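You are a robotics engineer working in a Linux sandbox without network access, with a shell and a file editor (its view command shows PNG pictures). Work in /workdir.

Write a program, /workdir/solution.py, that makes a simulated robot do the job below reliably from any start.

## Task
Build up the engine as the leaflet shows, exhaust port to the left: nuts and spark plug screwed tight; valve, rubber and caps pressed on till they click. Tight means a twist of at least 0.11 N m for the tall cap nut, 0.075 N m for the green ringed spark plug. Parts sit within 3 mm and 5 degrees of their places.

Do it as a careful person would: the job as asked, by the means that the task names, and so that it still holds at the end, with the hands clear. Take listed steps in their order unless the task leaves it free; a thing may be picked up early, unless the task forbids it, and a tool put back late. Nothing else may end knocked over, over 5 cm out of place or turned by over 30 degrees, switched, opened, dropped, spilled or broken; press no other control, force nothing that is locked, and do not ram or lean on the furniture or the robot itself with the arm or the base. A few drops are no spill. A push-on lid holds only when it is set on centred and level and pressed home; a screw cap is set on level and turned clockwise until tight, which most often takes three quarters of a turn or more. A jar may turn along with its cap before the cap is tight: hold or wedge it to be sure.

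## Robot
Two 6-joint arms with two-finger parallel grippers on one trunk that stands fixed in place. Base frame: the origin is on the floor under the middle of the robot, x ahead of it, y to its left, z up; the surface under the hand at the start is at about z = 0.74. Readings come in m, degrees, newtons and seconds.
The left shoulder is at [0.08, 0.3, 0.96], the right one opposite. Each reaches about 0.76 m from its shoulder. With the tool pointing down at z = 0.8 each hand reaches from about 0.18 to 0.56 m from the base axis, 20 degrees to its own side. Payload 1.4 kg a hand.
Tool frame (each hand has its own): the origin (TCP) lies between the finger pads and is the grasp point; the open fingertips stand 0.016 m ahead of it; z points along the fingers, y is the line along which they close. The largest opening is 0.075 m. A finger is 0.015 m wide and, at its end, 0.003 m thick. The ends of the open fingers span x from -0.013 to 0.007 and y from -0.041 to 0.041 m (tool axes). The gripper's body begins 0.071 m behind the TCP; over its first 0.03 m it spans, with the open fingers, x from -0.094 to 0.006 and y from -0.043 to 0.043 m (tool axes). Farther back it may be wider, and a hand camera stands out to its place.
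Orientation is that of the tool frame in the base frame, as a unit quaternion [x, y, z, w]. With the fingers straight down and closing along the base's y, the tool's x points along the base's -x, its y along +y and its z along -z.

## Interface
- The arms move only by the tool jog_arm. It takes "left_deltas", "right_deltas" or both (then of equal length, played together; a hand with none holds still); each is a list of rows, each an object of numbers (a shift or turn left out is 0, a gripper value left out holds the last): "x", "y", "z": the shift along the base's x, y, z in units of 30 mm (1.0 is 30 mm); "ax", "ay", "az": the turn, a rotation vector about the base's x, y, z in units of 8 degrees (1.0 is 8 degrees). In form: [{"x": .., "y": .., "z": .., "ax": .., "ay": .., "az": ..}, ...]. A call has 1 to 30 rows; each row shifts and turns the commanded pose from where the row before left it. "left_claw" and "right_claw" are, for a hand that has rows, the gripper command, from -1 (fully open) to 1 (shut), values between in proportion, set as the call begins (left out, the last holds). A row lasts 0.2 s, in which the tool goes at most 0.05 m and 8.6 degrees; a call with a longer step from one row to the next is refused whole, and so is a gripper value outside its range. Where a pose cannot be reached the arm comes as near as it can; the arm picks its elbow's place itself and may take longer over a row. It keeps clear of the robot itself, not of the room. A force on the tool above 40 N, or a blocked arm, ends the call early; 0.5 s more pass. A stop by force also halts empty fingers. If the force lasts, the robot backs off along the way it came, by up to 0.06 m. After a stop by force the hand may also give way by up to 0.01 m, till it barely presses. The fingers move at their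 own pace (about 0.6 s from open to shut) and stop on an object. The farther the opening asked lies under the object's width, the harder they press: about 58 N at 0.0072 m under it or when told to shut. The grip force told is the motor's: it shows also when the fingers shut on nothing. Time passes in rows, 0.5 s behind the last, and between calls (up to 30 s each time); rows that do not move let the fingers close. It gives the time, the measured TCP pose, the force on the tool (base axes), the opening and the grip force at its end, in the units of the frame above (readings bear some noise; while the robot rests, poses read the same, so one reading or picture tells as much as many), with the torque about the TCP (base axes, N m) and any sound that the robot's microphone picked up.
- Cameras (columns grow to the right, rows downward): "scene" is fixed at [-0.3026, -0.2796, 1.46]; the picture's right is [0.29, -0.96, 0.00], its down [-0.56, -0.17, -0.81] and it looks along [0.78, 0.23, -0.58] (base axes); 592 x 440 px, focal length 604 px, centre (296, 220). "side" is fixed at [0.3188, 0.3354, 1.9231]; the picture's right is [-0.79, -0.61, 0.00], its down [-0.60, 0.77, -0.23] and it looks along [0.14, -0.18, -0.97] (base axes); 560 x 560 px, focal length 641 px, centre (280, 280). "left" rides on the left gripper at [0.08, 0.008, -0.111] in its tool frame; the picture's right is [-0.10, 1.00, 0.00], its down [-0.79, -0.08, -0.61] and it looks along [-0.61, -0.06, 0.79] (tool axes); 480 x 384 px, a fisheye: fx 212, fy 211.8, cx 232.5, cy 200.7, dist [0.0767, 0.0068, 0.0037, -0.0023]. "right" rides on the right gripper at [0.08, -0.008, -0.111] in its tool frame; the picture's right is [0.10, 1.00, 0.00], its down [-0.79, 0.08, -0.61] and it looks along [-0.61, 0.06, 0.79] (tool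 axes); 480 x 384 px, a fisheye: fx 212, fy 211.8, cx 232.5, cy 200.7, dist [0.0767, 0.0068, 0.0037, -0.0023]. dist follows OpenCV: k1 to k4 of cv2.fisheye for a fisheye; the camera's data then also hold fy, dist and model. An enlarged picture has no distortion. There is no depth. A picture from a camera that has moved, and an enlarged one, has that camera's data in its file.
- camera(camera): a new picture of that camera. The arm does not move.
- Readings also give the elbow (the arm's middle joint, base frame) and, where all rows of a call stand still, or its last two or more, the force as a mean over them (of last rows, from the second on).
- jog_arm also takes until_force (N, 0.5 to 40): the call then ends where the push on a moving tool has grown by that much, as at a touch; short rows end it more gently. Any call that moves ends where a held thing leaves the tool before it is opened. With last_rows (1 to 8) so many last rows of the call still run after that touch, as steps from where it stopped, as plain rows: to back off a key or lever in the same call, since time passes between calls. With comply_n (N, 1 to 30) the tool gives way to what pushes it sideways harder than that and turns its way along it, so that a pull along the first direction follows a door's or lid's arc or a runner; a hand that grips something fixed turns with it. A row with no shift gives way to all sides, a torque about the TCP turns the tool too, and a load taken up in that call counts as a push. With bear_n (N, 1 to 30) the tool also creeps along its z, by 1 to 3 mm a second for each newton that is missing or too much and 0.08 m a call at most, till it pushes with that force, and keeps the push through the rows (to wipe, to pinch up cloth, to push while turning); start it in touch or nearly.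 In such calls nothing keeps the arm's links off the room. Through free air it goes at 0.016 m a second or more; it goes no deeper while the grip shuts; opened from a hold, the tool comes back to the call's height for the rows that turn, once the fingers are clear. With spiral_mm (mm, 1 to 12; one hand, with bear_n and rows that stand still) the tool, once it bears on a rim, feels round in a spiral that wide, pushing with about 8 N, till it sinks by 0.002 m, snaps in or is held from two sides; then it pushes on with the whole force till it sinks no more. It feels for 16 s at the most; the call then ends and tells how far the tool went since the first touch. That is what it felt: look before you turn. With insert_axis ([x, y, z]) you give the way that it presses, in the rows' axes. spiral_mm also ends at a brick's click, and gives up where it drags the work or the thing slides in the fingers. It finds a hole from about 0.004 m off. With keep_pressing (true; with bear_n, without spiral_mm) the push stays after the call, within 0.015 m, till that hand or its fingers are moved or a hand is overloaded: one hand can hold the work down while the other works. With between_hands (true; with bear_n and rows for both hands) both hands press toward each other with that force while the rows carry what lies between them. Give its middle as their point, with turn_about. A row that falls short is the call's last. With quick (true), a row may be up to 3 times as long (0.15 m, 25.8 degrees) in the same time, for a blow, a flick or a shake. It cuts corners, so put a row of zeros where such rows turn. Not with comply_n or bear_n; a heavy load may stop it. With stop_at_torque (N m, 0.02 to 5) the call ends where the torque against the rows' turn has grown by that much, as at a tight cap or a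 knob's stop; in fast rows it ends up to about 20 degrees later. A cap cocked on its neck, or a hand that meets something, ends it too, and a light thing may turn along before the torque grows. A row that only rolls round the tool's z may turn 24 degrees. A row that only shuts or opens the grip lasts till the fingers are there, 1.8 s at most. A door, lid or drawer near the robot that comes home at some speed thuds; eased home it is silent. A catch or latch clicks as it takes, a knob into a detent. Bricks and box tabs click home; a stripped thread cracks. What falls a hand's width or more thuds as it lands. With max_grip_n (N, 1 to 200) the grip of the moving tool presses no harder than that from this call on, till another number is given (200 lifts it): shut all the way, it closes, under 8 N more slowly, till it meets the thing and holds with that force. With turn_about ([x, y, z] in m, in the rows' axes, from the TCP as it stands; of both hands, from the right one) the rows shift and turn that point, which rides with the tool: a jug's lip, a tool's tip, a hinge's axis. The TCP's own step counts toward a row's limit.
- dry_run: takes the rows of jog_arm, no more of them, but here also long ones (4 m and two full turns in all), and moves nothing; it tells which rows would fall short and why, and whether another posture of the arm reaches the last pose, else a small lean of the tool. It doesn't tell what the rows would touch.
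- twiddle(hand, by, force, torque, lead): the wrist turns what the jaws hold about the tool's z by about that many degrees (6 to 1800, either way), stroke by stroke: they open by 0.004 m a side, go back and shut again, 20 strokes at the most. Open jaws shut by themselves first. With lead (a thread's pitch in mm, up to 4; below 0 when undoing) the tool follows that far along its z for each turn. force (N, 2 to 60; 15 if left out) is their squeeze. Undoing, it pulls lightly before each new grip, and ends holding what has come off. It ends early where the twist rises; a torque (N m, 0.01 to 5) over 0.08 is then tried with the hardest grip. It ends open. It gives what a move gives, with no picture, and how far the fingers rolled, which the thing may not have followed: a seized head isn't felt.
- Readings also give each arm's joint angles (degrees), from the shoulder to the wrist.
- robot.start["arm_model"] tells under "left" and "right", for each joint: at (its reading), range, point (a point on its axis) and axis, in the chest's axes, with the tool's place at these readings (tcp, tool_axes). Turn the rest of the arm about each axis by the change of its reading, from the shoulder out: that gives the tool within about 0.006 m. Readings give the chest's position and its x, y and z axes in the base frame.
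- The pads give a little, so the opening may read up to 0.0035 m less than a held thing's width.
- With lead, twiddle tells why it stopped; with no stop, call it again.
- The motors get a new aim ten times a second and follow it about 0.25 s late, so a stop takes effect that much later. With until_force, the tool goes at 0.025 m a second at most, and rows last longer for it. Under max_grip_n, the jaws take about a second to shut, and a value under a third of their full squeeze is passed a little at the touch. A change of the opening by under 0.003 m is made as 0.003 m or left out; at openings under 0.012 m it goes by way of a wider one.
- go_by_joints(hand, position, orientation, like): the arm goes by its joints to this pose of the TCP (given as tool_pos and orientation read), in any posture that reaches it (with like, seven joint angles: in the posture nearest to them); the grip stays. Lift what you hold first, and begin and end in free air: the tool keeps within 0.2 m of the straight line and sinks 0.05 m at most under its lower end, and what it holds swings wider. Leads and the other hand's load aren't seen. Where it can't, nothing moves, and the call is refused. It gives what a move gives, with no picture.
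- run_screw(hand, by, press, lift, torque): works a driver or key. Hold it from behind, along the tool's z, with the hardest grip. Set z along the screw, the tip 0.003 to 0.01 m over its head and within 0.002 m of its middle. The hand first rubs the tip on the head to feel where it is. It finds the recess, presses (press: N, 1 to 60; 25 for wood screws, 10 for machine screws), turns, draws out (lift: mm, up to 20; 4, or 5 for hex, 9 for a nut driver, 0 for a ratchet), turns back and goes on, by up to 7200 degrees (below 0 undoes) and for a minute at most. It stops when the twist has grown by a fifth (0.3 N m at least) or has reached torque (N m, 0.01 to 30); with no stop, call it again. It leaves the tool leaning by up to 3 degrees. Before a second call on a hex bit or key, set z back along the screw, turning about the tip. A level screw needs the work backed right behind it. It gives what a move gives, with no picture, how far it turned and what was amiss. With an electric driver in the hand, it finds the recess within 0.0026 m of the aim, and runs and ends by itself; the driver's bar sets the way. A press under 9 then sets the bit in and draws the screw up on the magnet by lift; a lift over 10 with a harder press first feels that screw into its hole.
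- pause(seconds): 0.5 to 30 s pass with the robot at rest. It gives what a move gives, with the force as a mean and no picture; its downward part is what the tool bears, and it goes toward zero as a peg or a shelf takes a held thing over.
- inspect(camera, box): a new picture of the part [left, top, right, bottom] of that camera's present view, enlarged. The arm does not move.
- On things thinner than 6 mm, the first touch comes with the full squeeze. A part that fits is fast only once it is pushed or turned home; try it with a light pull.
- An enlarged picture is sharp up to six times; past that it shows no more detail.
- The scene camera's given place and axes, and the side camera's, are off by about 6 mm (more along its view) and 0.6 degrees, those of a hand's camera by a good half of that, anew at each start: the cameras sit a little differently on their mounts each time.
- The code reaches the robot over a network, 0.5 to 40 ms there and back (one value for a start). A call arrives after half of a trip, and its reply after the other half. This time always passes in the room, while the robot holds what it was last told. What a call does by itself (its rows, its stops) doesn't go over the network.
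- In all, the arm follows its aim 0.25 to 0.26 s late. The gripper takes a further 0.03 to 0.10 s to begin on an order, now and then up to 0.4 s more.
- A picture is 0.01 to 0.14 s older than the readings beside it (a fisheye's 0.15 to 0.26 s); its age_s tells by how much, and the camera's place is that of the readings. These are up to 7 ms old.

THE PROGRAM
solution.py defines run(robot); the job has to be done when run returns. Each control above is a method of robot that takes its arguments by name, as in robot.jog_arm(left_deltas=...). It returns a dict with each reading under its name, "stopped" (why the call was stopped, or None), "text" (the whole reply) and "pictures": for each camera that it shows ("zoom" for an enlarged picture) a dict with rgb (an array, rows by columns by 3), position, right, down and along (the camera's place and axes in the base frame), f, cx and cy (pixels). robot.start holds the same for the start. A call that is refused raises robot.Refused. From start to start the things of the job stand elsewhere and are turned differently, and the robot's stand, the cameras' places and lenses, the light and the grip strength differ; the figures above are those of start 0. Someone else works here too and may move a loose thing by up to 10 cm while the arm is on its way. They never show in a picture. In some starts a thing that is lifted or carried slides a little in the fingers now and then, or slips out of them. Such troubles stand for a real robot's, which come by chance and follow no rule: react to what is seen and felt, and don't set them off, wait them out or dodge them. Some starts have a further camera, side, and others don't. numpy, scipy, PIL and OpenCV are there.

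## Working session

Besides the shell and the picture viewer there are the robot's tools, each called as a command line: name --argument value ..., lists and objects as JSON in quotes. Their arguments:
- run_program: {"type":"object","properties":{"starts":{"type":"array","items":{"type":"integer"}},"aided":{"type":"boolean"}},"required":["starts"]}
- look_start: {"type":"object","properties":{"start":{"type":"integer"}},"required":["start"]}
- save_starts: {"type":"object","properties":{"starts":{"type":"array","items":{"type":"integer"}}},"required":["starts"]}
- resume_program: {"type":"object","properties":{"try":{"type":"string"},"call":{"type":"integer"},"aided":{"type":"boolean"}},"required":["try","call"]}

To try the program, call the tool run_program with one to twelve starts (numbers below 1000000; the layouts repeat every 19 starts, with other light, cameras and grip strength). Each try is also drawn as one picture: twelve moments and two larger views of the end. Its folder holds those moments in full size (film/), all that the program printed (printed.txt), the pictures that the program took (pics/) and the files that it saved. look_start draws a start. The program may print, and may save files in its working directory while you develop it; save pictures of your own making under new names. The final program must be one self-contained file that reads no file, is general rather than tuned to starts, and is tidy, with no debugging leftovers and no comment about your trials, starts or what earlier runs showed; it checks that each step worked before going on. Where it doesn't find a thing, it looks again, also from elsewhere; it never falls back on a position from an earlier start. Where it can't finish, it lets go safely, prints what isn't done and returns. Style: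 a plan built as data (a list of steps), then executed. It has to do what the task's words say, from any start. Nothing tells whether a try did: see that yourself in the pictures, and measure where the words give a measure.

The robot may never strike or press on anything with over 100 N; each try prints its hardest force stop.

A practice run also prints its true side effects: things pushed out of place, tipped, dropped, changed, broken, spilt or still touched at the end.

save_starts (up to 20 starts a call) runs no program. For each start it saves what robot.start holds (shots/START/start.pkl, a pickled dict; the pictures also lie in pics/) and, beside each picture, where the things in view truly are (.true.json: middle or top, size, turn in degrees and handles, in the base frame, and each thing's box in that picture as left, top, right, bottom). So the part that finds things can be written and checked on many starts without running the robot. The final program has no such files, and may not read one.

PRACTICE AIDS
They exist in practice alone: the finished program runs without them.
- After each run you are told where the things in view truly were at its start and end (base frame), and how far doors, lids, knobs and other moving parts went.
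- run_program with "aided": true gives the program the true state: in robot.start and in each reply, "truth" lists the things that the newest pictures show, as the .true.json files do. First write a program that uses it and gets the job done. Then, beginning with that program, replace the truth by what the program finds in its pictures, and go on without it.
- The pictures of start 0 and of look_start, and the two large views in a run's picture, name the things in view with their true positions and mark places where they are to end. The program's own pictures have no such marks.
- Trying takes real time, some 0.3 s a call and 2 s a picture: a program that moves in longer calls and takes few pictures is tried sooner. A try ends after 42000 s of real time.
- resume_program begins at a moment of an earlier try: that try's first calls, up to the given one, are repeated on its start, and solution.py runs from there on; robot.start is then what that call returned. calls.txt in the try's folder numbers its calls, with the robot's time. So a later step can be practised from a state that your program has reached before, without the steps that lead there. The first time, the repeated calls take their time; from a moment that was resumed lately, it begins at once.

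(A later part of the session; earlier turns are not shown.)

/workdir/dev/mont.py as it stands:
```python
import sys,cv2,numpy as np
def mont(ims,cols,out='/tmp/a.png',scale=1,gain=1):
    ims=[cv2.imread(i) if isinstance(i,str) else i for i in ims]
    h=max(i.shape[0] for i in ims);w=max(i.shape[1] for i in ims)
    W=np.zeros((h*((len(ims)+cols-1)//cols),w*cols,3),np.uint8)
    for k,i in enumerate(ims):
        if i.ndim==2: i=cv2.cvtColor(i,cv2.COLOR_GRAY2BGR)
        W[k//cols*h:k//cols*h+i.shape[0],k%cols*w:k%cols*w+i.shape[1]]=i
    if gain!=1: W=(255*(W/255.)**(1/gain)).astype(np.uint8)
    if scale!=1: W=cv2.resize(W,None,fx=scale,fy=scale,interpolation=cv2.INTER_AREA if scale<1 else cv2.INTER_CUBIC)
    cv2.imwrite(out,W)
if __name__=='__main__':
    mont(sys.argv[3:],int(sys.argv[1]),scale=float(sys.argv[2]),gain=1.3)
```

View /tmp/a.png

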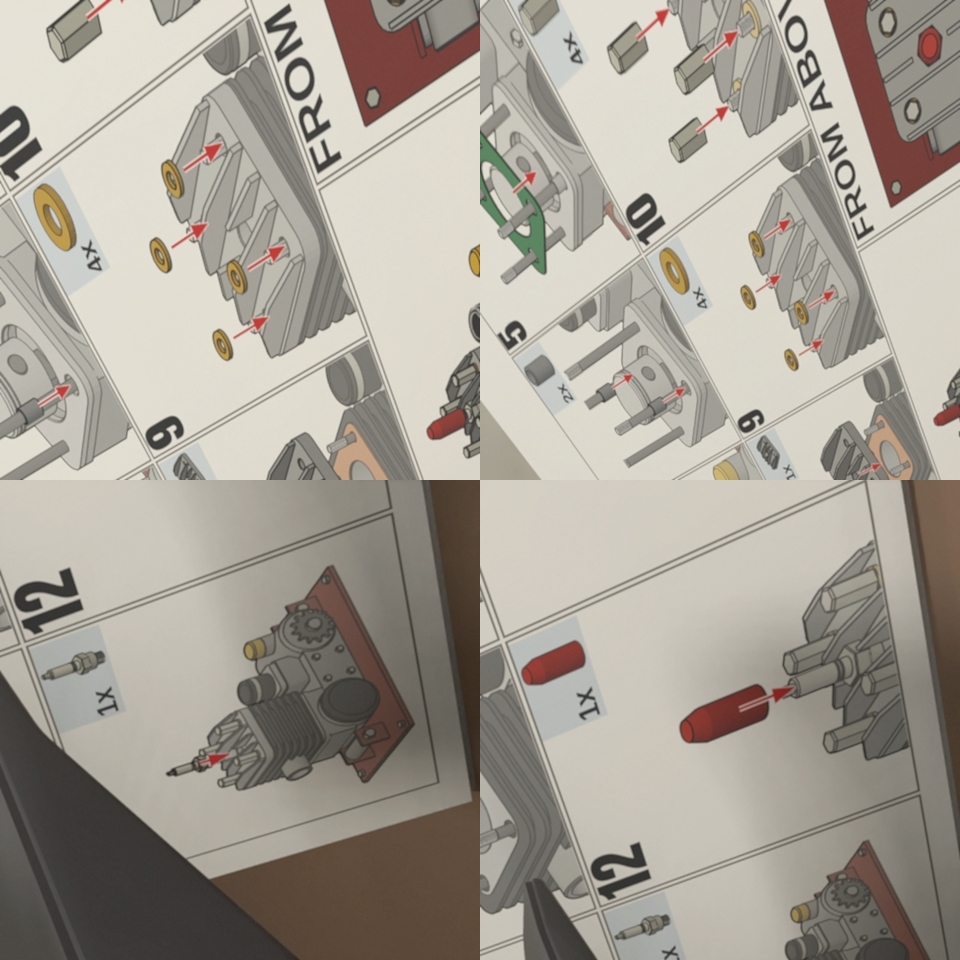

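```bash
cd /workdir/runs/056_start9; stat -c '%y %n' ck_4*_43.pkl ck_*1868.pkl; du -sh pics; rm -rf pics; awk '/done 6/{f=1} f' log.txt | cut -c1-200 | head -90
```

```text
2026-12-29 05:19:19.571906058 +0000 ck_46.8_43.pkl
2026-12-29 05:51:14.425088207 +0000 ck_1664.7_1868.pkl
333M	pics
CK call 706 t 698 cpu 77 done 6 base gasket
look at barrel [(array([ 0.38, -1.  ,  0.24,  0.09, -0.08, 89.95]), np.float64(1.2342717782652393))]
plan barrel 0.96 [('left', 'hold 73 lean 54', 'skew 0', 43, [-0.0, 0.0, 0.08], 1.0)]
level [ 0.65  2.63 -1.46  0.1   0.21  0.12]
examine barrel 0.94 [ 0.88  1.13 -1.13 -0.08  0.17  0.27]
examine barrel 0.92 [ 0.91 -0.24 -0.08  0.16 -0.25 -0.13]
examine barrel 0.89 [ 0.35 -0.45  0.27 -0.04 -0.07 -0.05]
grip 29.50 of 29.35 51.60 [-0.2   0.15 -0.55  0.59 -0.04  0.09]
load barrel 0.87 [-1.01  0.14  1.8  -0.34 -0.02 -0.24] opening 29.50
load barrel 0.81 [0.39 0.11 0.16 0.09 0.1  0.2 ] opening 29.50
watched True
orient right [ 0.69 -4.24 -0.96  0.12 -0.02 -0.45]
orient left [ 0.52 -2.92  0.03  0.4   1.    0.04]
load barrel 0.80 [ 0.06  0.06 -0.   -0.08  0.01 -0.02] opening 29.50
line up [0.79 0.89 0.74 0.97 0.99 0.98] [-1.12 -0.74 -2.06] part [-0.89  0.21 -0.39 -0.1  -1.09  0.02] sd [0.17 0.25 0.13]
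off [-0.69 -0.32] height 0.53 [-0.83  0.99  0.52]
line up [0.76 0.96 0.95 0.98 0.99 0.97] [-0.95  0.61 -0.13] part [-0.09 -0.14  0.33 -0.06  0.04 -0.05] sd [0.17 0.23 0.12]
off [-0.11 -0.73] height 3.49 [-0.49  1.26  0.47]
line up [0.78 0.94 0.95 0.97 0.97 0.97] [0.11 0.26 0.  ] part [-0.04  0.02 -0.   -0.03 -0.01  0.02] sd [0.16 0.22 0.12]
off [-0.04 -0.87] height 3.50 [-0.48  1.26  0.42]
line up [0.76 0.95 0.94 0.98 0.97 0.96] [ 0.04 -0.    0.09] part [ 0.04 -0.02  0.01  0.01  0.01  0.01] sd [0.17 0.23 0.12]
off [-0.02 -0.9 ] height 3.53 [-0.47  1.26  0.46]
line up [0.76 0.95 0.94 0.98 1.   0.97] [ 0.11 -0.06 -0.14] part [ 0.06  0.09 -0.14 -0.03 -0.02 -0.01] sd [0.16 0.22 0.12]
off [-0.12 -0.58] height 3.59 [-0.35  1.27  0.24]
line up [0.77 0.95 0.94 0.96 1.   0.96] [-0.    0.01 -0.01] part [-0.02 -0.05  0.08  0.02 -0.01  0.01] sd [0.17 0.22 0.11]
off [-0.28 -0.22] height 3.79 [-0.2   1.29  0.13]
line up [0.78 0.94 0.94 0.97 1.   0.95] [-0.25 -0.27  1.09] part [ 0.09  0.07 -0.06 -0.04  0.09  0.01] sd [0.17 0.23 0.12]
lowered [ 0.36  0.13  0.72  0.5  -1.09 -0.17]
orient left [ 0.91  0.8  -1.66 -0.16  0.14 -0.07]
load barrel 0.79 [ 0.92 -0.21  0.23  0.29  1.02  0.09] opening 29.50
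line up [0.75 0.94 0.94 0.97 0.95 0.97] [0.72 0.92 0.68] part [-1.14  0.09  0.12 -0.33 -1.16 -0.1 ] sd [0.16 0.23 0.11]
off [-2.74 -3.74] height 9.78 [-0.59  1.1  -0.16]
line up [0.77 0.95 0.94 0.98 1.   0.98] [-0.78 -0.93 -0.52] part [ 0.04  0.07 -0.23  0.1  -0.04  0.06] sd [0.16 0.21 0.11]
off [-0.21 -0.42] height 7.47 [-0.14  0.5   0.39]
line up [0.79 0.95 0.93 0.98 1.   0.94] [-0.4  -0.29  0.3 ] part [ 0.07  0.03 -0.05 -0.05  0.04 -0.03] sd [0.16 0.23 0.12]
lowered [-0.03  0.43  0.61  0.68 -0.04 -0.28]
orient left [ 0.55 -0.16 -0.63 -0.   -0.15 -0.06]
load barrel 0.79 [ 1.08 -0.06  0.2   0.11  1.16  0.04] opening 29.50
line up [0.75 0.94 0.93 0.98 1.   0.96] [-0.58  0.61  0.66] part [-1.15  0.04  0.12 -0.23 -1.14 -0.07] sd [0.16 0.22 0.12]
off [-1.99 -2.97] height 2.57 [-0.79  0.72 -0.11]
line up [0.77 0.95 0.93 0.97 0.99 0.95] [ 0.19 -0.53 -0.29] part [ 0.05  0.02 -0.2   0.13 -0.01  0.07] sd [0.17 0.23 0.12]
off [0.19 0.04] height 1.82 [-0.35  0.25  0.47]
line up [0.78 0.94 0.93 0.97 1.   0.98] [-0.43 -0.79  0.07] part [-0.    0.03 -0.08  0.02 -0.04  0.03] sd [0.17 0.23 0.12]
off [0.41 0.39] height 2.18 [-0.26  0.22  0.53]
line up [0.76 0.95 0.94 0.96 1.   0.94] [0.39 0.41 0.02] part [-0.02  0.02 -0.   -0.03 -0.03 -0.03] sd [0.16 0.21 0.11]
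off [0.42 0.52] height 5.82 [0.04 0.46 0.52]
line up [0.75 0.95 0.94 0.96 1.   0.93] [ 0.29  0.39 -0.35] part [-0.01 -0.03  0.08 -0.01 -0.    0.  ] sd [0.16 0.22 0.11]
off [0.39 0.56] height 5.82 [0.05 0.48 0.49]
line up [0.77 0.96 0.94 0.97 1.   0.95] [0.02 0.33 0.31] part [ 0.05  0.05 -0.09  0.04 -0.01  0.04] sd [0.16 0.22 0.11]
off [0.54 0.53] height 5.03 [-0.    0.43  0.55]
line up [0.77 0.94 0.93 0.97 1.   0.95] [ 0.14  0.58 -0.05] part [-0.03  0.01  0.02 -0.03 -0.01 -0.03] sd [0.16 0.22 0.12]
off [0.39 0.31] height 5.07 [-0.01  0.48  0.48]
line up [0.78 0.95 0.93 0.97 0.   0.96] [-0.12 -0.47  0.38] part [ 0.05 -0.04  0.08  0.03  0.05  0.05] sd [0.17 0.24 0.12]
lowered [-0.41 -0.07 -4.11  0.83  0.14 -0.46]
orient left [-0.1   0.37 -0.13 -0.07 -0.03 -0.19]
line up [0.78 0.94 0.93 0.93 0.   0.  ] [-0.4  -0.09 -0.22] part [-0.11 -0.15  0.46 -0.08  0.09 -0.06] sd [0.16 0.22 0.11]
off [ 1.53 -1.38] height 7.28 [-0.64 -0.16  0.61]
line up [0.76 0.93 0.93 0.95 0.   0.  ] [-0.68  0.8  -0.77] part [-0.22 -0.11  0.35  0.   -0.06 -0.02] sd [0.16 0.22 0.11]
off [ 1.19 -1.28] height 6.34 [-0.64 -0.14  0.6 ]
line up [0.77 0.93 0.93 0.94 0.   0.  ] [ 0.69 -0.66  1.33] part [ 0.2   0.04 -0.13  0.    0.09  0.04] sd [0.17 0.22 0.11]
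off [ 0.31 -0.29] height 8.14 [-0.49 -0.03  0.62]
line up [0.77 0.93 0.91 0.96 0.   0.  ] [-0.21  0.02 -0.07] part [-0.   -0.06  0.1  -0.01  0.03 -0.  ] sd [0.16 0.22 0.11]
off [ 0.27 -0.26] height 4.09 [-0.8  -0.29  0.59]
line up [0.79 0.94 0.76 0.93 0.   0.  ] [0.44 0.   1.96] part [ 0.14  0.15 -0.46  0.19 -0.07  0.13] sd [0.16 0.21 0.11]
lowered [-0.    0.2   1.61  0.99  0.58 -0.28]
orient left [-0.59  0.48 -2.84 -0.03 -0.25 -0.45]
line up [0.77 0.91 0.93 0.96 0.   0.  ] [0.02 0.03 1.21] part [-0.24 -0.2   0.83 -0.15  0.07 -0.13] sd [0.16 0.22 0.11]
off [ 1.44 -1.94] height 5.62 [-0.82 -0.45  0.49]
line up [0.76 0.94 0.92 0.96 0.   0.  ] [ 0.11 -0.05 -0.04] part [-0.01  0.02 -0.06 -0.06 -0.03  0.  ] sd [0.16 0.21 0.11]
off [-0.63  0.32] height 1.63 [-0.96 -0.58  0.44]
line up [0.77 0.93 0.92 0.98 0.   0.  ] [0.18 0.09 0.13] part [ 0.04  0.03 -0.08 -0.02 -0.   -0.02] sd [0.16 0.21 0.11]
off [-0.72  0.34] height 2.64 [-0.87 -0.52  0.4 ]
line up [0.79 0.93 0.9  0.96 0.   0.  ] [-0.09  0.06 -0.36] part [ 0.   -0.01  0.03 -0.01  0.    0.  ] sd [0.16 0.21 0.11]
off [-0.75  0.28] height 3.48 [-0.81 -0.45  0.37]
line up [0.79 0.93 0.92 0.97 0.   0.  ] [ 0.16 -0.    0.09] part [ 0.04 -0.   -0.05  0.06  0.    0.02] sd [0.16 0.21 0.11]
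off [-0.84  0.29] height 3.80 [-0.76 -0.42  0.42]
line up [0.77 0.93 0.93 0.97 0.   0.  ] [-0.29 -0.74 -0.16] part [ 0.01  0.03 -0.04 -0.05 -0.02 -0.01] sd [0.16 0.21 0.11]
off [-0.91  0.23] height 3.93 [-0.81 -0.41  0.33]
line up [0.77 0.94 0.92 0.96 0.   0.  ] [-0.07  0.11 -0.08] part [-0.03 -0.01  0.05  0.04 -0.    0.03] sd [0.16 0.21 0.11]
off [-0.96  0.21] height 3.97 [-0.8  -0.42  0.37]
line up [0.76 0.94 0.92 0.96 0.   0.  ] [-0.03  0.35 -0.36] part [-0.    0.07  0.05 -0.07  0.01 -0.01] sd [0.16 0.21 0.11]
off [ 0.07 -0.82] height 1.06 [-0.93 -0.69  0.21]
line up [0.78 0.95 0.94 0.96 0.   0.  ] [ 0.11 -0.03  0.17] part [ 0.01 -0.02 -0.01  0.04 -0.02  0.02] sd [0.16 0.21 0.11]
off [-0.14 -0.25] height 2.46 [-0.57 -0.59  0.03]
line up [0.79 0.93 0.94 0.97 0.   0.  ] [ 0.04 -0.   -0.14] part [-0.01 -0.01  0.04 -0.05  0.01  0.  ] sd [0.16 0.21 0.11]
off [-0.17 -0.25] height 2.74 [-0.57 -0.57 -0.02]
line up [0.77 0.94 0.94 0.96 0.   0.  ] [-0.09 -0.16  0.09] part [ 0.02  0.05 -0.08  0.02 -0.    0.01] sd [0.16 0.21 0.11]
lowered [ 0.51 -0.07  2.61  0.56  0.56  0.03]
orient left [ 0.8   0.83  0.14  0.16 -0.23  0.15]
line up [0.76 0.93 0.89 0.97 0.   0.  ] [-0.27  0.01  0.14] part [-0.04 -0.05  0.17 -0.07 -0.01 -0.01] sd [0.16 0.21 0.11]
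```

```bash
cd /workdir/runs/056_start9; ls v07* v08* | tr '\n' ' '; python3 /workdir/dev/mont.py 3 1 $(ls v07[0-3]*.jpg | sed -n '4,9p')
```

```text
v0701_0.jpg v0701_1.jpg v0706_0.jpg v0713_0.jpg v0713_1.jpg v0717_0.jpg v0719_0.jpg v0721_0.jpg v0726_0.jpg v0728_0.jpg v0732_0.jpg v0735_0.jpg v0735_1.jpg v0738_0.jpg v0738_1.jpg v0741_0.jpg v0741_1.jpg v0744_0.jpg v0744_1.jpg v0747_0.jpg v0747_1.jpg v0750_0.jpg v0750_1.jpg v0753_0.jpg v0753_1.jpg v0756_0.jpg v0759_0.jpg v0759_1.jpg v0762_0.jpg v0762_1.jpg v0765_0.jpg v0765_1.jpg v0768_0.jpg v0771_0.jpg v0771_1.jpg v0774_0.jpg v0774_1.jpg v0777_0.jpg v0777_1.jpg v0780_0.jpg v0780_1.jpg v0783_0.jpg v0783_1.jpg v0786_0.jpg v0786_1.jpg v0789_0.jpg v0789_1.jpg v0792_0.jpg v0792_1.jpg v0796_0.jpg v0796_1.jpg v0799_0.jpg v0799_1.jpg v0802_0.jpg v0802_1.jpg v0805_0.jpg v0805_1.jpg v0808_0.jpg v0808_1.jpg v0813_0.jpg v0813_1.jpg v0816_0.jpg v0816_1.jpg v0819_0.jpg v0819_1.jpg v0822_0.jpg v0822_1.jpg v0825_0.jpg v0825_1.jpg v0828_0.jpg v0828_1.jpg v0831_0.jpg v0831_1.jpg v0834_0.jpg v0834_1.jpg v0837_0.jpg v0837_1.jpg v0840_0.jpg v0840_1.jpg v0843_0.jpg v0843_1.jpg v0848_0.jpg v0848_1.jpg v0851_0.jpg v0851_1.jpg v0854_0.jpg v0854_1.jpg v0857_0.jpg v0857_1.jpg v0864_0.jpg v0876_0.jpg v0876_1.jpg v0880_0.jpg v0882_0.jpg v0884_0.jpg v0890_0.jpg v0892_0.jpg 
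```

View /tmp/a.png

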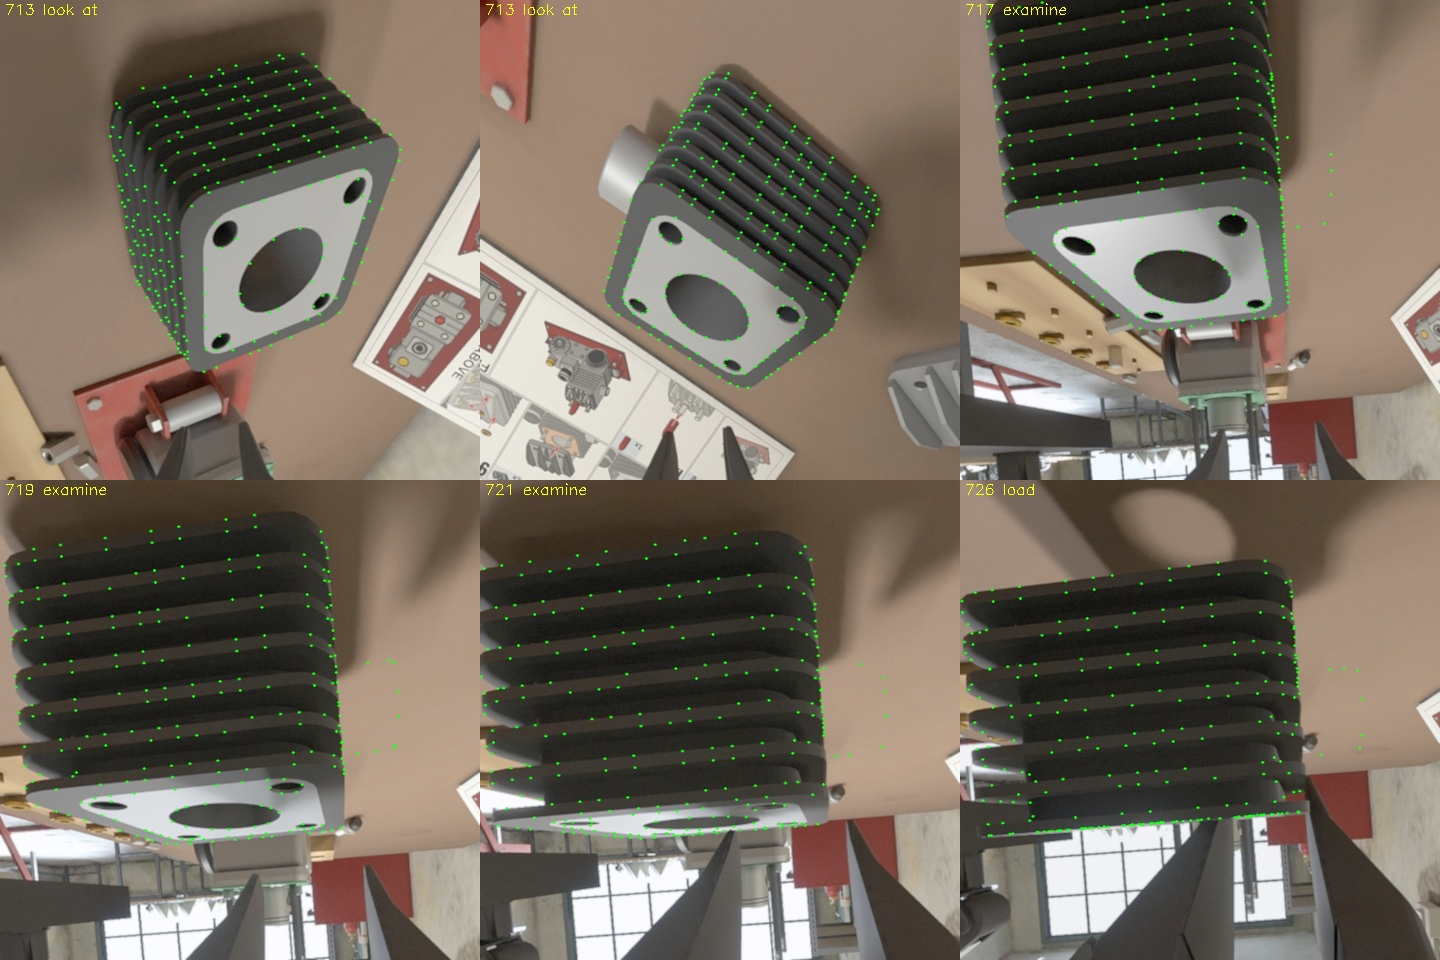

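```bash
cd /workdir/runs; for d in 048_start* 049_start1[0-3]; do echo $d $(stat -c '%y' $d/ck_* | sort | cut -c12-19 | tr '\n' ' '); done; cd 056_start9; for f in $(ls -tr ck_*); do echo -n "$f $(stat -c '%y' $f | cut -c12-19)  "; done; echo; cut -d' ' -f2 replies.txt | sort | uniq -c; head -c 1500 calls.txt; df -h /workdir | tail -1; du -sh /workdir/runs
```

```text
048_start0 04:02:14 04:02:59
048_start1 04:02:26 04:03:24
048_start2 04:02:11 04:03:12
048_start3 04:02:26 04:03:07
048_start4 04:02:15 04:02:57
048_start5 04:02:04 04:02:47
048_start6 04:02:04 04:02:45
048_start7 04:02:07 04:02:54
048_start8 04:02:00 04:03:04
048_start9 04:02:14 04:03:14
049_start10 04:04:44 04:05:47
049_start11 04:04:34 04:05:21
049_start12 04:04:42 04:05:49
049_start13 04:04:31 04:05:31
ck_46.8_43.pkl 05:19:19  ck_114.0_122.pkl 05:20:46  ck_231.0_230.pkl 05:22:35  ck_326.5_331.pkl 05:24:23  ck_326.5_333.pkl 05:24:25  ck_395.4_383.pkl 05:25:34  ck_395.4_385.pkl 05:25:35  ck_470.9_456.pkl 05:26:57  ck_470.9_458.pkl 05:26:58  ck_549.9_545.pkl 05:28:27  ck_549.9_547.pkl 05:28:28  ck_623.1_621.pkl 05:29:42  ck_623.1_623.pkl 05:29:43  ck_697.7_704.pkl 05:31:20  ck_697.7_706.pkl 05:31:21  ck_812.2_858.pkl 05:33:58  ck_993.1_981.pkl 05:36:28  ck_1275.2_1374.pkl 05:42:59  ck_1441.1_1628.pkl 05:47:07  ck_1538.7_1693.pkl 05:48:31  ck_1664.7_1868.pkl 05:51:14  
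      2 go_by_joints
   1098 inspect
    768 jog_arm
1 2.0 s jog_arm
2 3.1 s jog_arm
3 3.1 s inspect
4 4.5 s jog_arm
5 4.5 s inspect
6 5.9 s jog_arm
7 7.9 s jog_arm
8 9.0 s jog_arm
9 9.1 s inspect
10 10.4 s jog_arm
11 10.4 s inspect
12 11.8 s jog_arm
13 11.9 s inspect
14 13.8 s jog_arm
15 16.9 s jog_arm
16 16.9 s inspect
17 19.4 s jog_arm
18 19.4 s inspect
19 21.4 s jog_arm
20 21.4 s inspect
21 23.3 s jog_arm
22 23.3 s inspect
23 25.2 s jog_arm
24 25.2 s inspect
25 27.1 s jog_arm
26 27.2 s inspect
27 29.1 s jog_arm
28 29.1 s inspect
29 32.7 s jog_arm
30 35.4 s jog_arm
31 35.4 s inspect
32 37.5 s jog_arm
33 37.5 s inspect
34 39.5 s jog_arm
35 39.5 s inspect
36 41.4 s jog_arm
37 41.4 s inspect
38 43.1 s jog_arm
39 43.2 s inspect
40 45.1 s jog_arm
41 45.1 s inspect
42 46.8 s jog_arm
43 46.8 s inspect
44 49.5 s jog_arm
45 51.5 s jog_arm
46 51.6 s inspect
47 51.6 s inspect
48 51.7 s inspect
49 51.7 s inspect
50 51.8 s inspect
51 53.1 s jog_arm
52 57.0 s jog_arm
53 57.0 s inspect
54 57.0 s inspect
55 57.1 s inspect
56 57.1 s inspect
57 57.2 s inspect
58 57.2 s inspect
59 60.6 s jog_arm
60 64.0 s jog_arm
61 64.1 s inspect
62 64.1 s inspect
63 64.2 s inspect
64 64.2 s inspect
65 64.3 s inspect
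66 64.3 s inspect
67 64.3 s inspect
68 67.1 s jog_arm
69 70.9 s jog_arm
70 71.0 s inspect
71 71.0 s inspect
72 71.1 s inspect
73 71.1 s inspect
74 71.2 s inspect
75 73.8 s jog_arm
76 73.8 s inspect
77 73.8 s inspect
78 73.9 s inspect
79 74.0 s inspect
80 74.0 s inspect
81 74.0 s inspect
82 77.0 s jog_arm
83 80.6 s jog_arm
84 80.7 s inspect
85 80./dev/vda        252G  4.1G   78G   6% /
2.4G	/workdir/runs
```

```bash
cd /workdir/runs/056_start9; awk '/done 3/{f=1} /done 5/{f=0} f' log.txt | grep -v "^examine\|^level\|^orient"| cut -c1-170; ls v04[89]* v05[0-4]* | tr '\n' ' '
```

```text
CK call 458 t 471 cpu 62 done 3 rubber
look at dowel [(array([ 0.77, -0.73,  0.05, -0.21,  0.04, -0.05]), np.float64(1.026367161250427))]
plan dowel 1.40 [('right', 'hold 23 lean 42', 'skew 0', 24, [0.03, 0.03, 0.09], 1.0)]
grip 8.50 of 10.00 37.80 [ 0.87  2.48 -0.19 -0.05  0.37  0.4 ]
load dowel 0.98 [-1.28 -0.11  0.5   0.1   0.37 -0.18] opening 8.50
load dowel 0.94 [-0.33  0.02  0.54  0.04  0.21 -0.07] opening 8.50
watched True
load dowel 0.95 [ 0.04 -0.   -0.06 -0.02  0.01 -0.01] opening 8.50
line up [0.98 0.38 0.96 0.71 0.91 0.54] [-0.59  1.91 -1.27] part [ 0.04  0.09  0.06  0.01  3.03 -0.08] sd [0.47 0.22 0.1 ]
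off [ 0.16 -2.54] height 6.24 [ 3.25 -0.91 -0.  ]
line up [0.99 0.42 0.96 0.75 0.94 0.61] [-0.7   0.48  0.09] part [-0.04 -0.19 -0.05  0.14 -2.42 -0.53] sd [0.46 0.21 0.12]
off [ 1.11 -2.57] height 4.80 [ 0.79 -0.47 -0.  ]
line up [0.97 0.39 0.95 0.74 0.91 0.61] [ 0.06  0.19 -0.17] part [ 0.03  0.08 -0.19  0.03 -0.24 -0.14] sd [0.46 0.2  0.13]
off [ 1.15 -2.48] height 4.76 [ 0.52 -0.28 -0.  ]
line up [0.98 0.42 0.95 0.74 0.9  0.62] [-0.13 -0.02  0.01] part [ 0.01 -0.03  0.09 -0.04  0.44  0.12] sd [0.46 0.21 0.12]
off [ 1.21 -2.42] height 4.71 [ 0.87 -0.4  -0.  ]
line up [0.98 0.47 0.96 0.75 0.91 0.61] [0.02 0.04 0.05] part [-0.1   0.08  0.07  0.01 -0.09 -0.04] sd [0.46 0.2  0.12]
off [ 1.21 -2.36] height 4.77 [ 0.84 -0.37 -0.  ]
line up [0.91 0.37 0.96 0.75 0.91 0.61] [-0.01 -0.12 -0.1 ] part [ 0.75  0.18  0.26 -0.19  5.83  0.73] sd [0.47 0.21 0.08]
off [ 1.56 -1.99] height 4.00 [ 6.1  -2.65 -0.  ]
line up [0.78 0.77 0.95 0.82 0.91 0.69] [0.31 0.17 0.03] part [ 0.57  0.92 -0.27  0.26  1.31 -1.2 ] sd [0.48 0.22 0.07]
off [0.67 0.65] height 1.54 [ 5.46 -2.14 -0.  ]
line up [0.93 0.71 0.95 0.92 0.92 0.89] [-0.13 -0.98  0.78] part [-0.48 -1.45  0.22 -0.27  3.    1.27] sd [0.44 0.23 0.04]
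off [-0.64  0.12] height 5.66 [ 6.53 -3.23 -0.  ]
line up [0.82 0.68 0.96 0.93 0.91 0.92] [ 0.01 -0.21 -0.41] part [ 0.03 -1.22  0.    0.49  1.1  -2.4 ] sd [0.48 0.18 0.04]
off [-1.59  1.02] height 3.10 [ 5.48 -1.07 -0.  ]
line up [0.85 0.67 0.96 0.93 0.91 0.87] [ 0.53  0.34 -0.1 ] part [ 0.65 -0.27 -0.99  0.19 -0.64 -1.04] sd [0.48 0.18 0.04]
off [-1.46  1.14] height 1.57 [ 2.74 -1.03 -0.  ]
line up [0.81 0.69 0.96 0.95 0.92 0.93] [-0.75 -0.64 -0.14] part [-0.56 -0.1   0.64  0.06 -0.52 -0.38] sd [0.5  0.18 0.05]
off [-0.1   0.06] height 2.33 [ 1.76 -1.37 -0.  ]
line up [0.85 0.74 0.94 0.97 0.92 0.94] [ 0.27 -0.5   0.58] part [ 0.22 -0.13 -0.3   0.06  0.24 -0.34] sd [0.51 0.18 0.05]
lowered [ 0.17 -0.07  0.04 -2.01  1.32  0.  ]
load dowel 0.92 [ -0.81   1.75   0.07  -0.95 -10.48   2.6 ] opening 8.80
line up [0.94 1.   0.95 0.95 0.9  0.91] [0.39 0.31 0.16] part [-0.02  0.17 -0.18 -0.02  0.15  0.08] sd [0.44 0.2  0.12]
off [-0.88  0.23] height 9.03 [ 0.43 -0.02 -0.  ]
line up [0.96 1.   0.96 0.97 0.95 0.92] [-0.05  0.53 -0.58] part [ 0.3  -0.02 -0.43 -0.05 -0.24  0.2 ] sd [0.46 0.2  0.12]
off [-1.64 -0.01] height 3.46 [ 0.46 -1.42 -0.  ]
line up [0.95 0.99 0.96 0.97 0.93 0.93] [ 0.51  0.22 -0.43] part [ 0.19 -0.04 -0.33  0.   -0.04  0.  ] sd [0.46 0.2  0.12]
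off [-0.6   0.24] height 3.26 [ 0.37 -2.49 -0.  ]
line up [0.97 0.99 0.94 0.97 0.92 0.92] [-0.01  0.14 -0.01] part [ 0.12 -0.03 -0.09 -0.03  0.06  0.13] sd [0.46 0.2  0.13]
off [-0.12  0.06] height 3.33 [ 0.39 -2.99 -0.  ]
line up [0.95 0.89 0.97 0.92 0.87 0.84] [ 0.03  0.63 -0.07] part [ 0.43  0.28 -0.46 -0.04  0.59  0.14] sd [0.61 0.24 0.16]
lowered [ -0.54  -0.06 -10.12  -0.99   4.74  -0.  ]
CK call 545 t 550 cpu 67 placed dowel
locate dowel [0.92 0.62 0.39 0.44] [-0.27 -0.09  0.11 -0.69  0.06 -0.02]
standing 0.15 False
CK call 547 t 550 cpu 67 done 4 dowel
look at dowel [(array([-0.18, -1.02,  0.07, -0.31, -0.24, -3.53]), np.float64(1.041630449356399))]
plan dowel 3.06 [('left', 'hold 24 lean 48', 'skew 0', 24, [-0.03, -0.03, 0.09], 1.0)]
grip 8.80 of 10.00 36.30 [-0.46 -0.02 -0.18 -0.24  1.42 -1.25]
load dowel 0.91 [ 1.14 -0.26 -0.72 -0.11  7.14  0.29] opening 8.80
load dowel 0.87 [-0.51  0.11  0.01  0.06 -6.6  -0.2 ] opening 8.80
load dowel 0.89 [ 1.81  0.5  -2.6  -0.36  5.2   0.92] opening 8.80
load dowel 0.90 [ 0.69  0.12 -1.02 -0.02  0.1   0.05] opening 8.80
watched True
load dowel 0.87 [ 0.34  0.06 -0.5   0.03  0.04 -0.1 ] opening 8.80
line up [0.96 0.31 0.94 0.93 0.9  0.93] [-0.23 -0.76 -1.14] part [-1.21 -0.16  1.73 -0.04  0.41  0.22] sd [0.18 0.14 0.03]
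off [-2.31  2.57] height 7.86 [-0.35  0.07 -0.  ]
line up [0.91 0.71 0.96 0.92 0.91 0.9 ] [0.49 0.08 0.89] part [-0.41 -0.15  1.27 -0.06  0.97  0.3 ] sd [0.17 0.14 0.03]
off [-0.33  0.54] height 2.17 [-2.25 -0.96 -0.  ]
line up [0.94 0.74 0.95 0.95 0.89 0.93] [ 0.18 -0.05  0.3 ] part [-0.13 -0.03  0.23 -0.06 -0.58  0.37] sd [0.17 0.14 0.03]
off [ 0.23 -0.01] height 1.17 [-2.17 -0.42 -0.  ]
line up [0.91 0.76 0.96 0.93 0.9  0.93] [-0.07  0.03 -0.33] part [-0.58  0.1   0.81  0.06  0.29 -0.3 ] sd [0.18 0.16 0.03]
off [-0.32  0.48] height 2.59 [-2.16 -0.77 -0.  ]
line up [0.93 0.76 0.95 0.94 0.9  0.93] [0.04 0.04 0.2 ] part [ 0.1  -0.15 -0.21 -0.21  0.14  1.18] sd [0.18 0.14 0.03]
lowered [ 0.09 -0.49  0.49  3.39  0.53 -0.  ]
load dowel 0.85 [-0.5  -0.18  0.08  0.69 -6.6  -1.98] opening 8.80
line up [0.95 0.96 0.93 0.94 0.87 0.92] [1.59 0.33 0.25] part [-0.84 -0.14  1.32 -0.1  -1.66  0.41] sd [0.17 0.13 0.04]
off [-4.56 -1.06] height 9.30 [ 1.32  1.94 -0.  ]
line up [0.93 0.99 0.94 0.94 0.92 0.92] [-0.97  0.44 -0.63] part [-0.03  0.25 -0.12 -0.31  1.49  1.25] sd [0.17 0.14 0.04]
off [ 0.3  -1.37] height 3.57 [-0.79  0.49 -0.  ]
line up [0.91 1.   0.93 0.93 0.89 0.91] [ 0.05  0.14 -0.18] part [-0.03  0.    0.18 -0.07 -0.15  0.28] sd [0.17 0.15 0.04]
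off [ 0.76 -0.8 ] height 3.30 [-0.54  0.47 -0.  ]
line up [0.93 0.99 0.94 0.94 0.9  0.91] [-0.16 -0.4  -0.11] part [-0.02 -0.05 -0.08 -0.07 -0.45  0.26] sd [0.17 0.14 0.04]
off [ 1.22 -0.27] height 3.04 [-0.39  0.92 -0.  ]
line up [0.93 0.96 0.93 0.94 0.91 0.91] [0.03 0.22 0.06] part [-0.09 -0.07  0.13  0.03 -0.52 -0.13] sd [0.17 0.14 0.04]
off [ 0.92 -0.55] height 2.89 [-0.29  1.56 -0.  ]
line up [0.9  0.97 0.93 0.93 0.89 0.9 ] [-0.06  0.23 -0.08] part [ 0.01 -0.01  0.08  0.01  0.3  -0.13] sd [0.17 0.14 0.04]
off [-0.18  0.48] height 3.75 [-0.23  1.58 -0.  ]
line up [0.9  0.93 0.93 0.97 0.87 0.96] [-0.33 -0.62  0.47] part [ 0.06  0.11 -0.22 -0.09  1.33  0.36] sd [0.16 0.14 0.04]
lowered [-0.4   0.1  -7.61  2.31  0.15  0.  ]
CK call 621 t 623 cpu 71 placed dowel
locate dowel [0.87 0.58 0.36 0.26] [-0.47  0.01  0.16 -0.18 -0.42 -0.11]
standing 0.19 False
v0481_0.jpg v0483_0.jpg v0487_0.jpg v0490_0.jpg v0490_1.jpg v0493_0.jpg v0493_1.jpg v0496_0.jpg v0496_1.jpg v0499_0.jpg v0499_1.jpg v0502_0.jpg v0502_1.jpg v0505_0.jpg v0505_1.jpg v0508_0.jpg v0508_1.jpg v0511_0.jpg v0511_1.jpg v0514_0.jpg v0514_1.jpg v0517_0.jpg v0517_1.jpg v0520_0.jpg v0520_1.jpg v0523_0.jpg v0523_1.jpg v0526_0.jpg v0529_0.jpg v0529_1.jpg v0532_0.jpg v0532_1.jpg v0535_0.jpg v0535_1.jpg v0538_0.jpg v0538_1.jpg v0541_0.jpg v0541_1.jpg v0547_0.jpg 
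```

```bash
cd /workdir/runs/056_start9; awk '/done 3/{f=1} /done 5/{f=0} f' log.txt | grep "^orient"; python3 /workdir/dev/mont.py 3 1 v0490_0.jpg v0490_1.jpg v0529_1.jpg $(ls v05[6-9]*_1.jpg | sed -n '2,3p') v0523_1.jpg
```

```text
orient left [-0.33  0.99 -0.82  0.26  0.11 -0.11]
orient right [ 1.42 -3.5   0.31  0.21 -0.09 -0.19]
orient right [-0.04  1.55 -0.85 -0.31  0.26  0.01]
orient right [ 0.08 -1.72  1.05 -0.63 -0.27 -0.05]
orient right [ 0.23 -1.06  0.55  0.09 -0.42 -0.02]
orient left [-1.02  1.53  0.25 -0.07  0.06 -0.01]
orient left [-0.37  0.07 -0.17 -0.1   0.19  0.07]
orient left [-0.72  0.12  0.93 -0.13 -0.29 -0.13]
```

View /tmp/a.png

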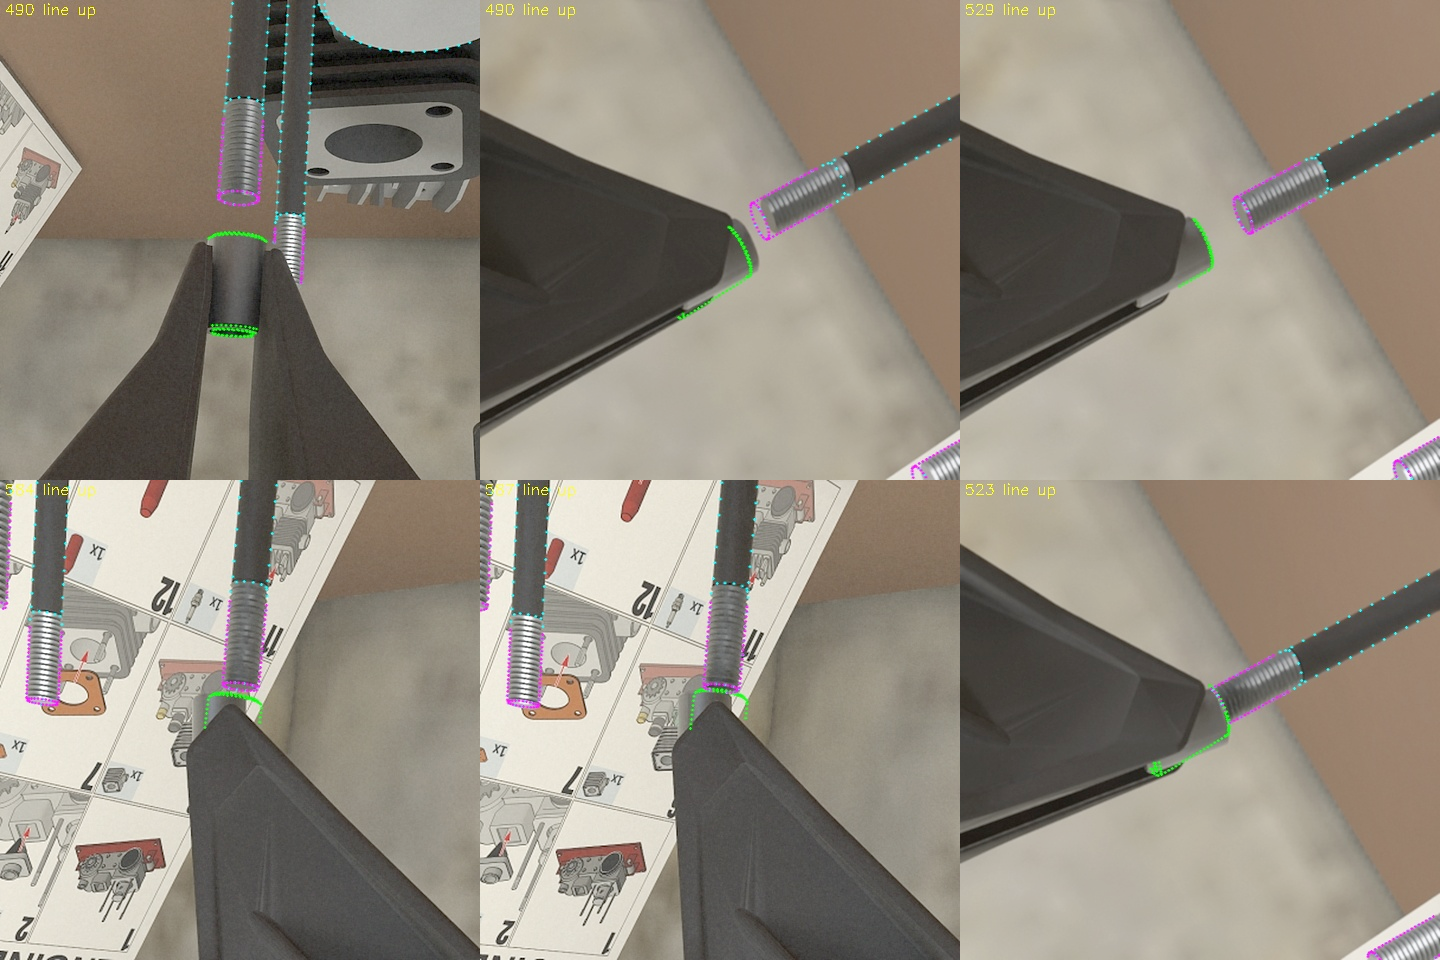

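```bash
cd /workdir; ls; wc -l src/*.py; df -h /workdir | tail -1
```

```text
bak
dev
pics
runs
shots
solution.py
src
start0
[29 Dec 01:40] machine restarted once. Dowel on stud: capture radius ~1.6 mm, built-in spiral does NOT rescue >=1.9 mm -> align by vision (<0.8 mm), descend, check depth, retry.
dev/lay9.py: hard-coded layout 9 + plan() helper for physics tests. src/h_skills.py: take / line_up / insert.
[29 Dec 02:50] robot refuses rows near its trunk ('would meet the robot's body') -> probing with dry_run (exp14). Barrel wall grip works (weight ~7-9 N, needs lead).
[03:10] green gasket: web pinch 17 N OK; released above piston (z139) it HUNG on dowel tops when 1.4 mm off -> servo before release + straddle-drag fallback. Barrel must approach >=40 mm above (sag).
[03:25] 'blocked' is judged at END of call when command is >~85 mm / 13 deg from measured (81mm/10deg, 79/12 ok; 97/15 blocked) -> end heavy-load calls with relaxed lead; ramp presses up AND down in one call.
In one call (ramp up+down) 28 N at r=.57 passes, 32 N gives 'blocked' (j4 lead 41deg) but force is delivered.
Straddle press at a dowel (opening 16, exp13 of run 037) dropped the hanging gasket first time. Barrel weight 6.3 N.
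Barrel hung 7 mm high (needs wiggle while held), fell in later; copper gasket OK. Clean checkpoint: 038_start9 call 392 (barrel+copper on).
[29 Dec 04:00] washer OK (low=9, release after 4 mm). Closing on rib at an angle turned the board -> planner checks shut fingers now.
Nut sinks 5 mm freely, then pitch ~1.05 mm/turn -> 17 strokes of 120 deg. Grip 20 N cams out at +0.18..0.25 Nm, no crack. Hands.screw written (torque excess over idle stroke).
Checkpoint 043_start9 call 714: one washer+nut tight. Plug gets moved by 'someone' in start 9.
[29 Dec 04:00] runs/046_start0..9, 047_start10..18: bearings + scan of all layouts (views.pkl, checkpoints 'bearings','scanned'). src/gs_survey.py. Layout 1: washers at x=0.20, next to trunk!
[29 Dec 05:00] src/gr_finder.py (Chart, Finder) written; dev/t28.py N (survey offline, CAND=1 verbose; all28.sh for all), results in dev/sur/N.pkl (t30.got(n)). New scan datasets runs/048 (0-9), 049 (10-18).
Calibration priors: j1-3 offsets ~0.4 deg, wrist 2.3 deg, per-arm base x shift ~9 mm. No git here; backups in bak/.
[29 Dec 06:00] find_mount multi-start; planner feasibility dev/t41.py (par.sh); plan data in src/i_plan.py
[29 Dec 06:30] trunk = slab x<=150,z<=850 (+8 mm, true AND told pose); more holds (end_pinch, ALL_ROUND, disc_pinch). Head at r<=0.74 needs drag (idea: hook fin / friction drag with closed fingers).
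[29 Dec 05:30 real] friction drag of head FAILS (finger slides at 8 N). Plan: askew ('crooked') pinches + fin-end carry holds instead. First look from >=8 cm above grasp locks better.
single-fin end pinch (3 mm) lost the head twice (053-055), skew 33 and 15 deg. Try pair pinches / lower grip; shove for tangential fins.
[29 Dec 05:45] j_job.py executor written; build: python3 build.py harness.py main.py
   278 src/a_geometry.py
   259 src/b_shapes.py
   274 src/c_vision.py
   154 src/d_linkage.py
   480 src/e_arm.py
   187 src/f_start.py
   403 src/g_parts.py
   267 src/gr_finder.py
   146 src/gs_survey.py
   361 src/h_skills.py
    23 src/i_plan.py
   258 src/j_job.py
  3090 total
/dev/vda        252G  4.1G   78G   6% /
```

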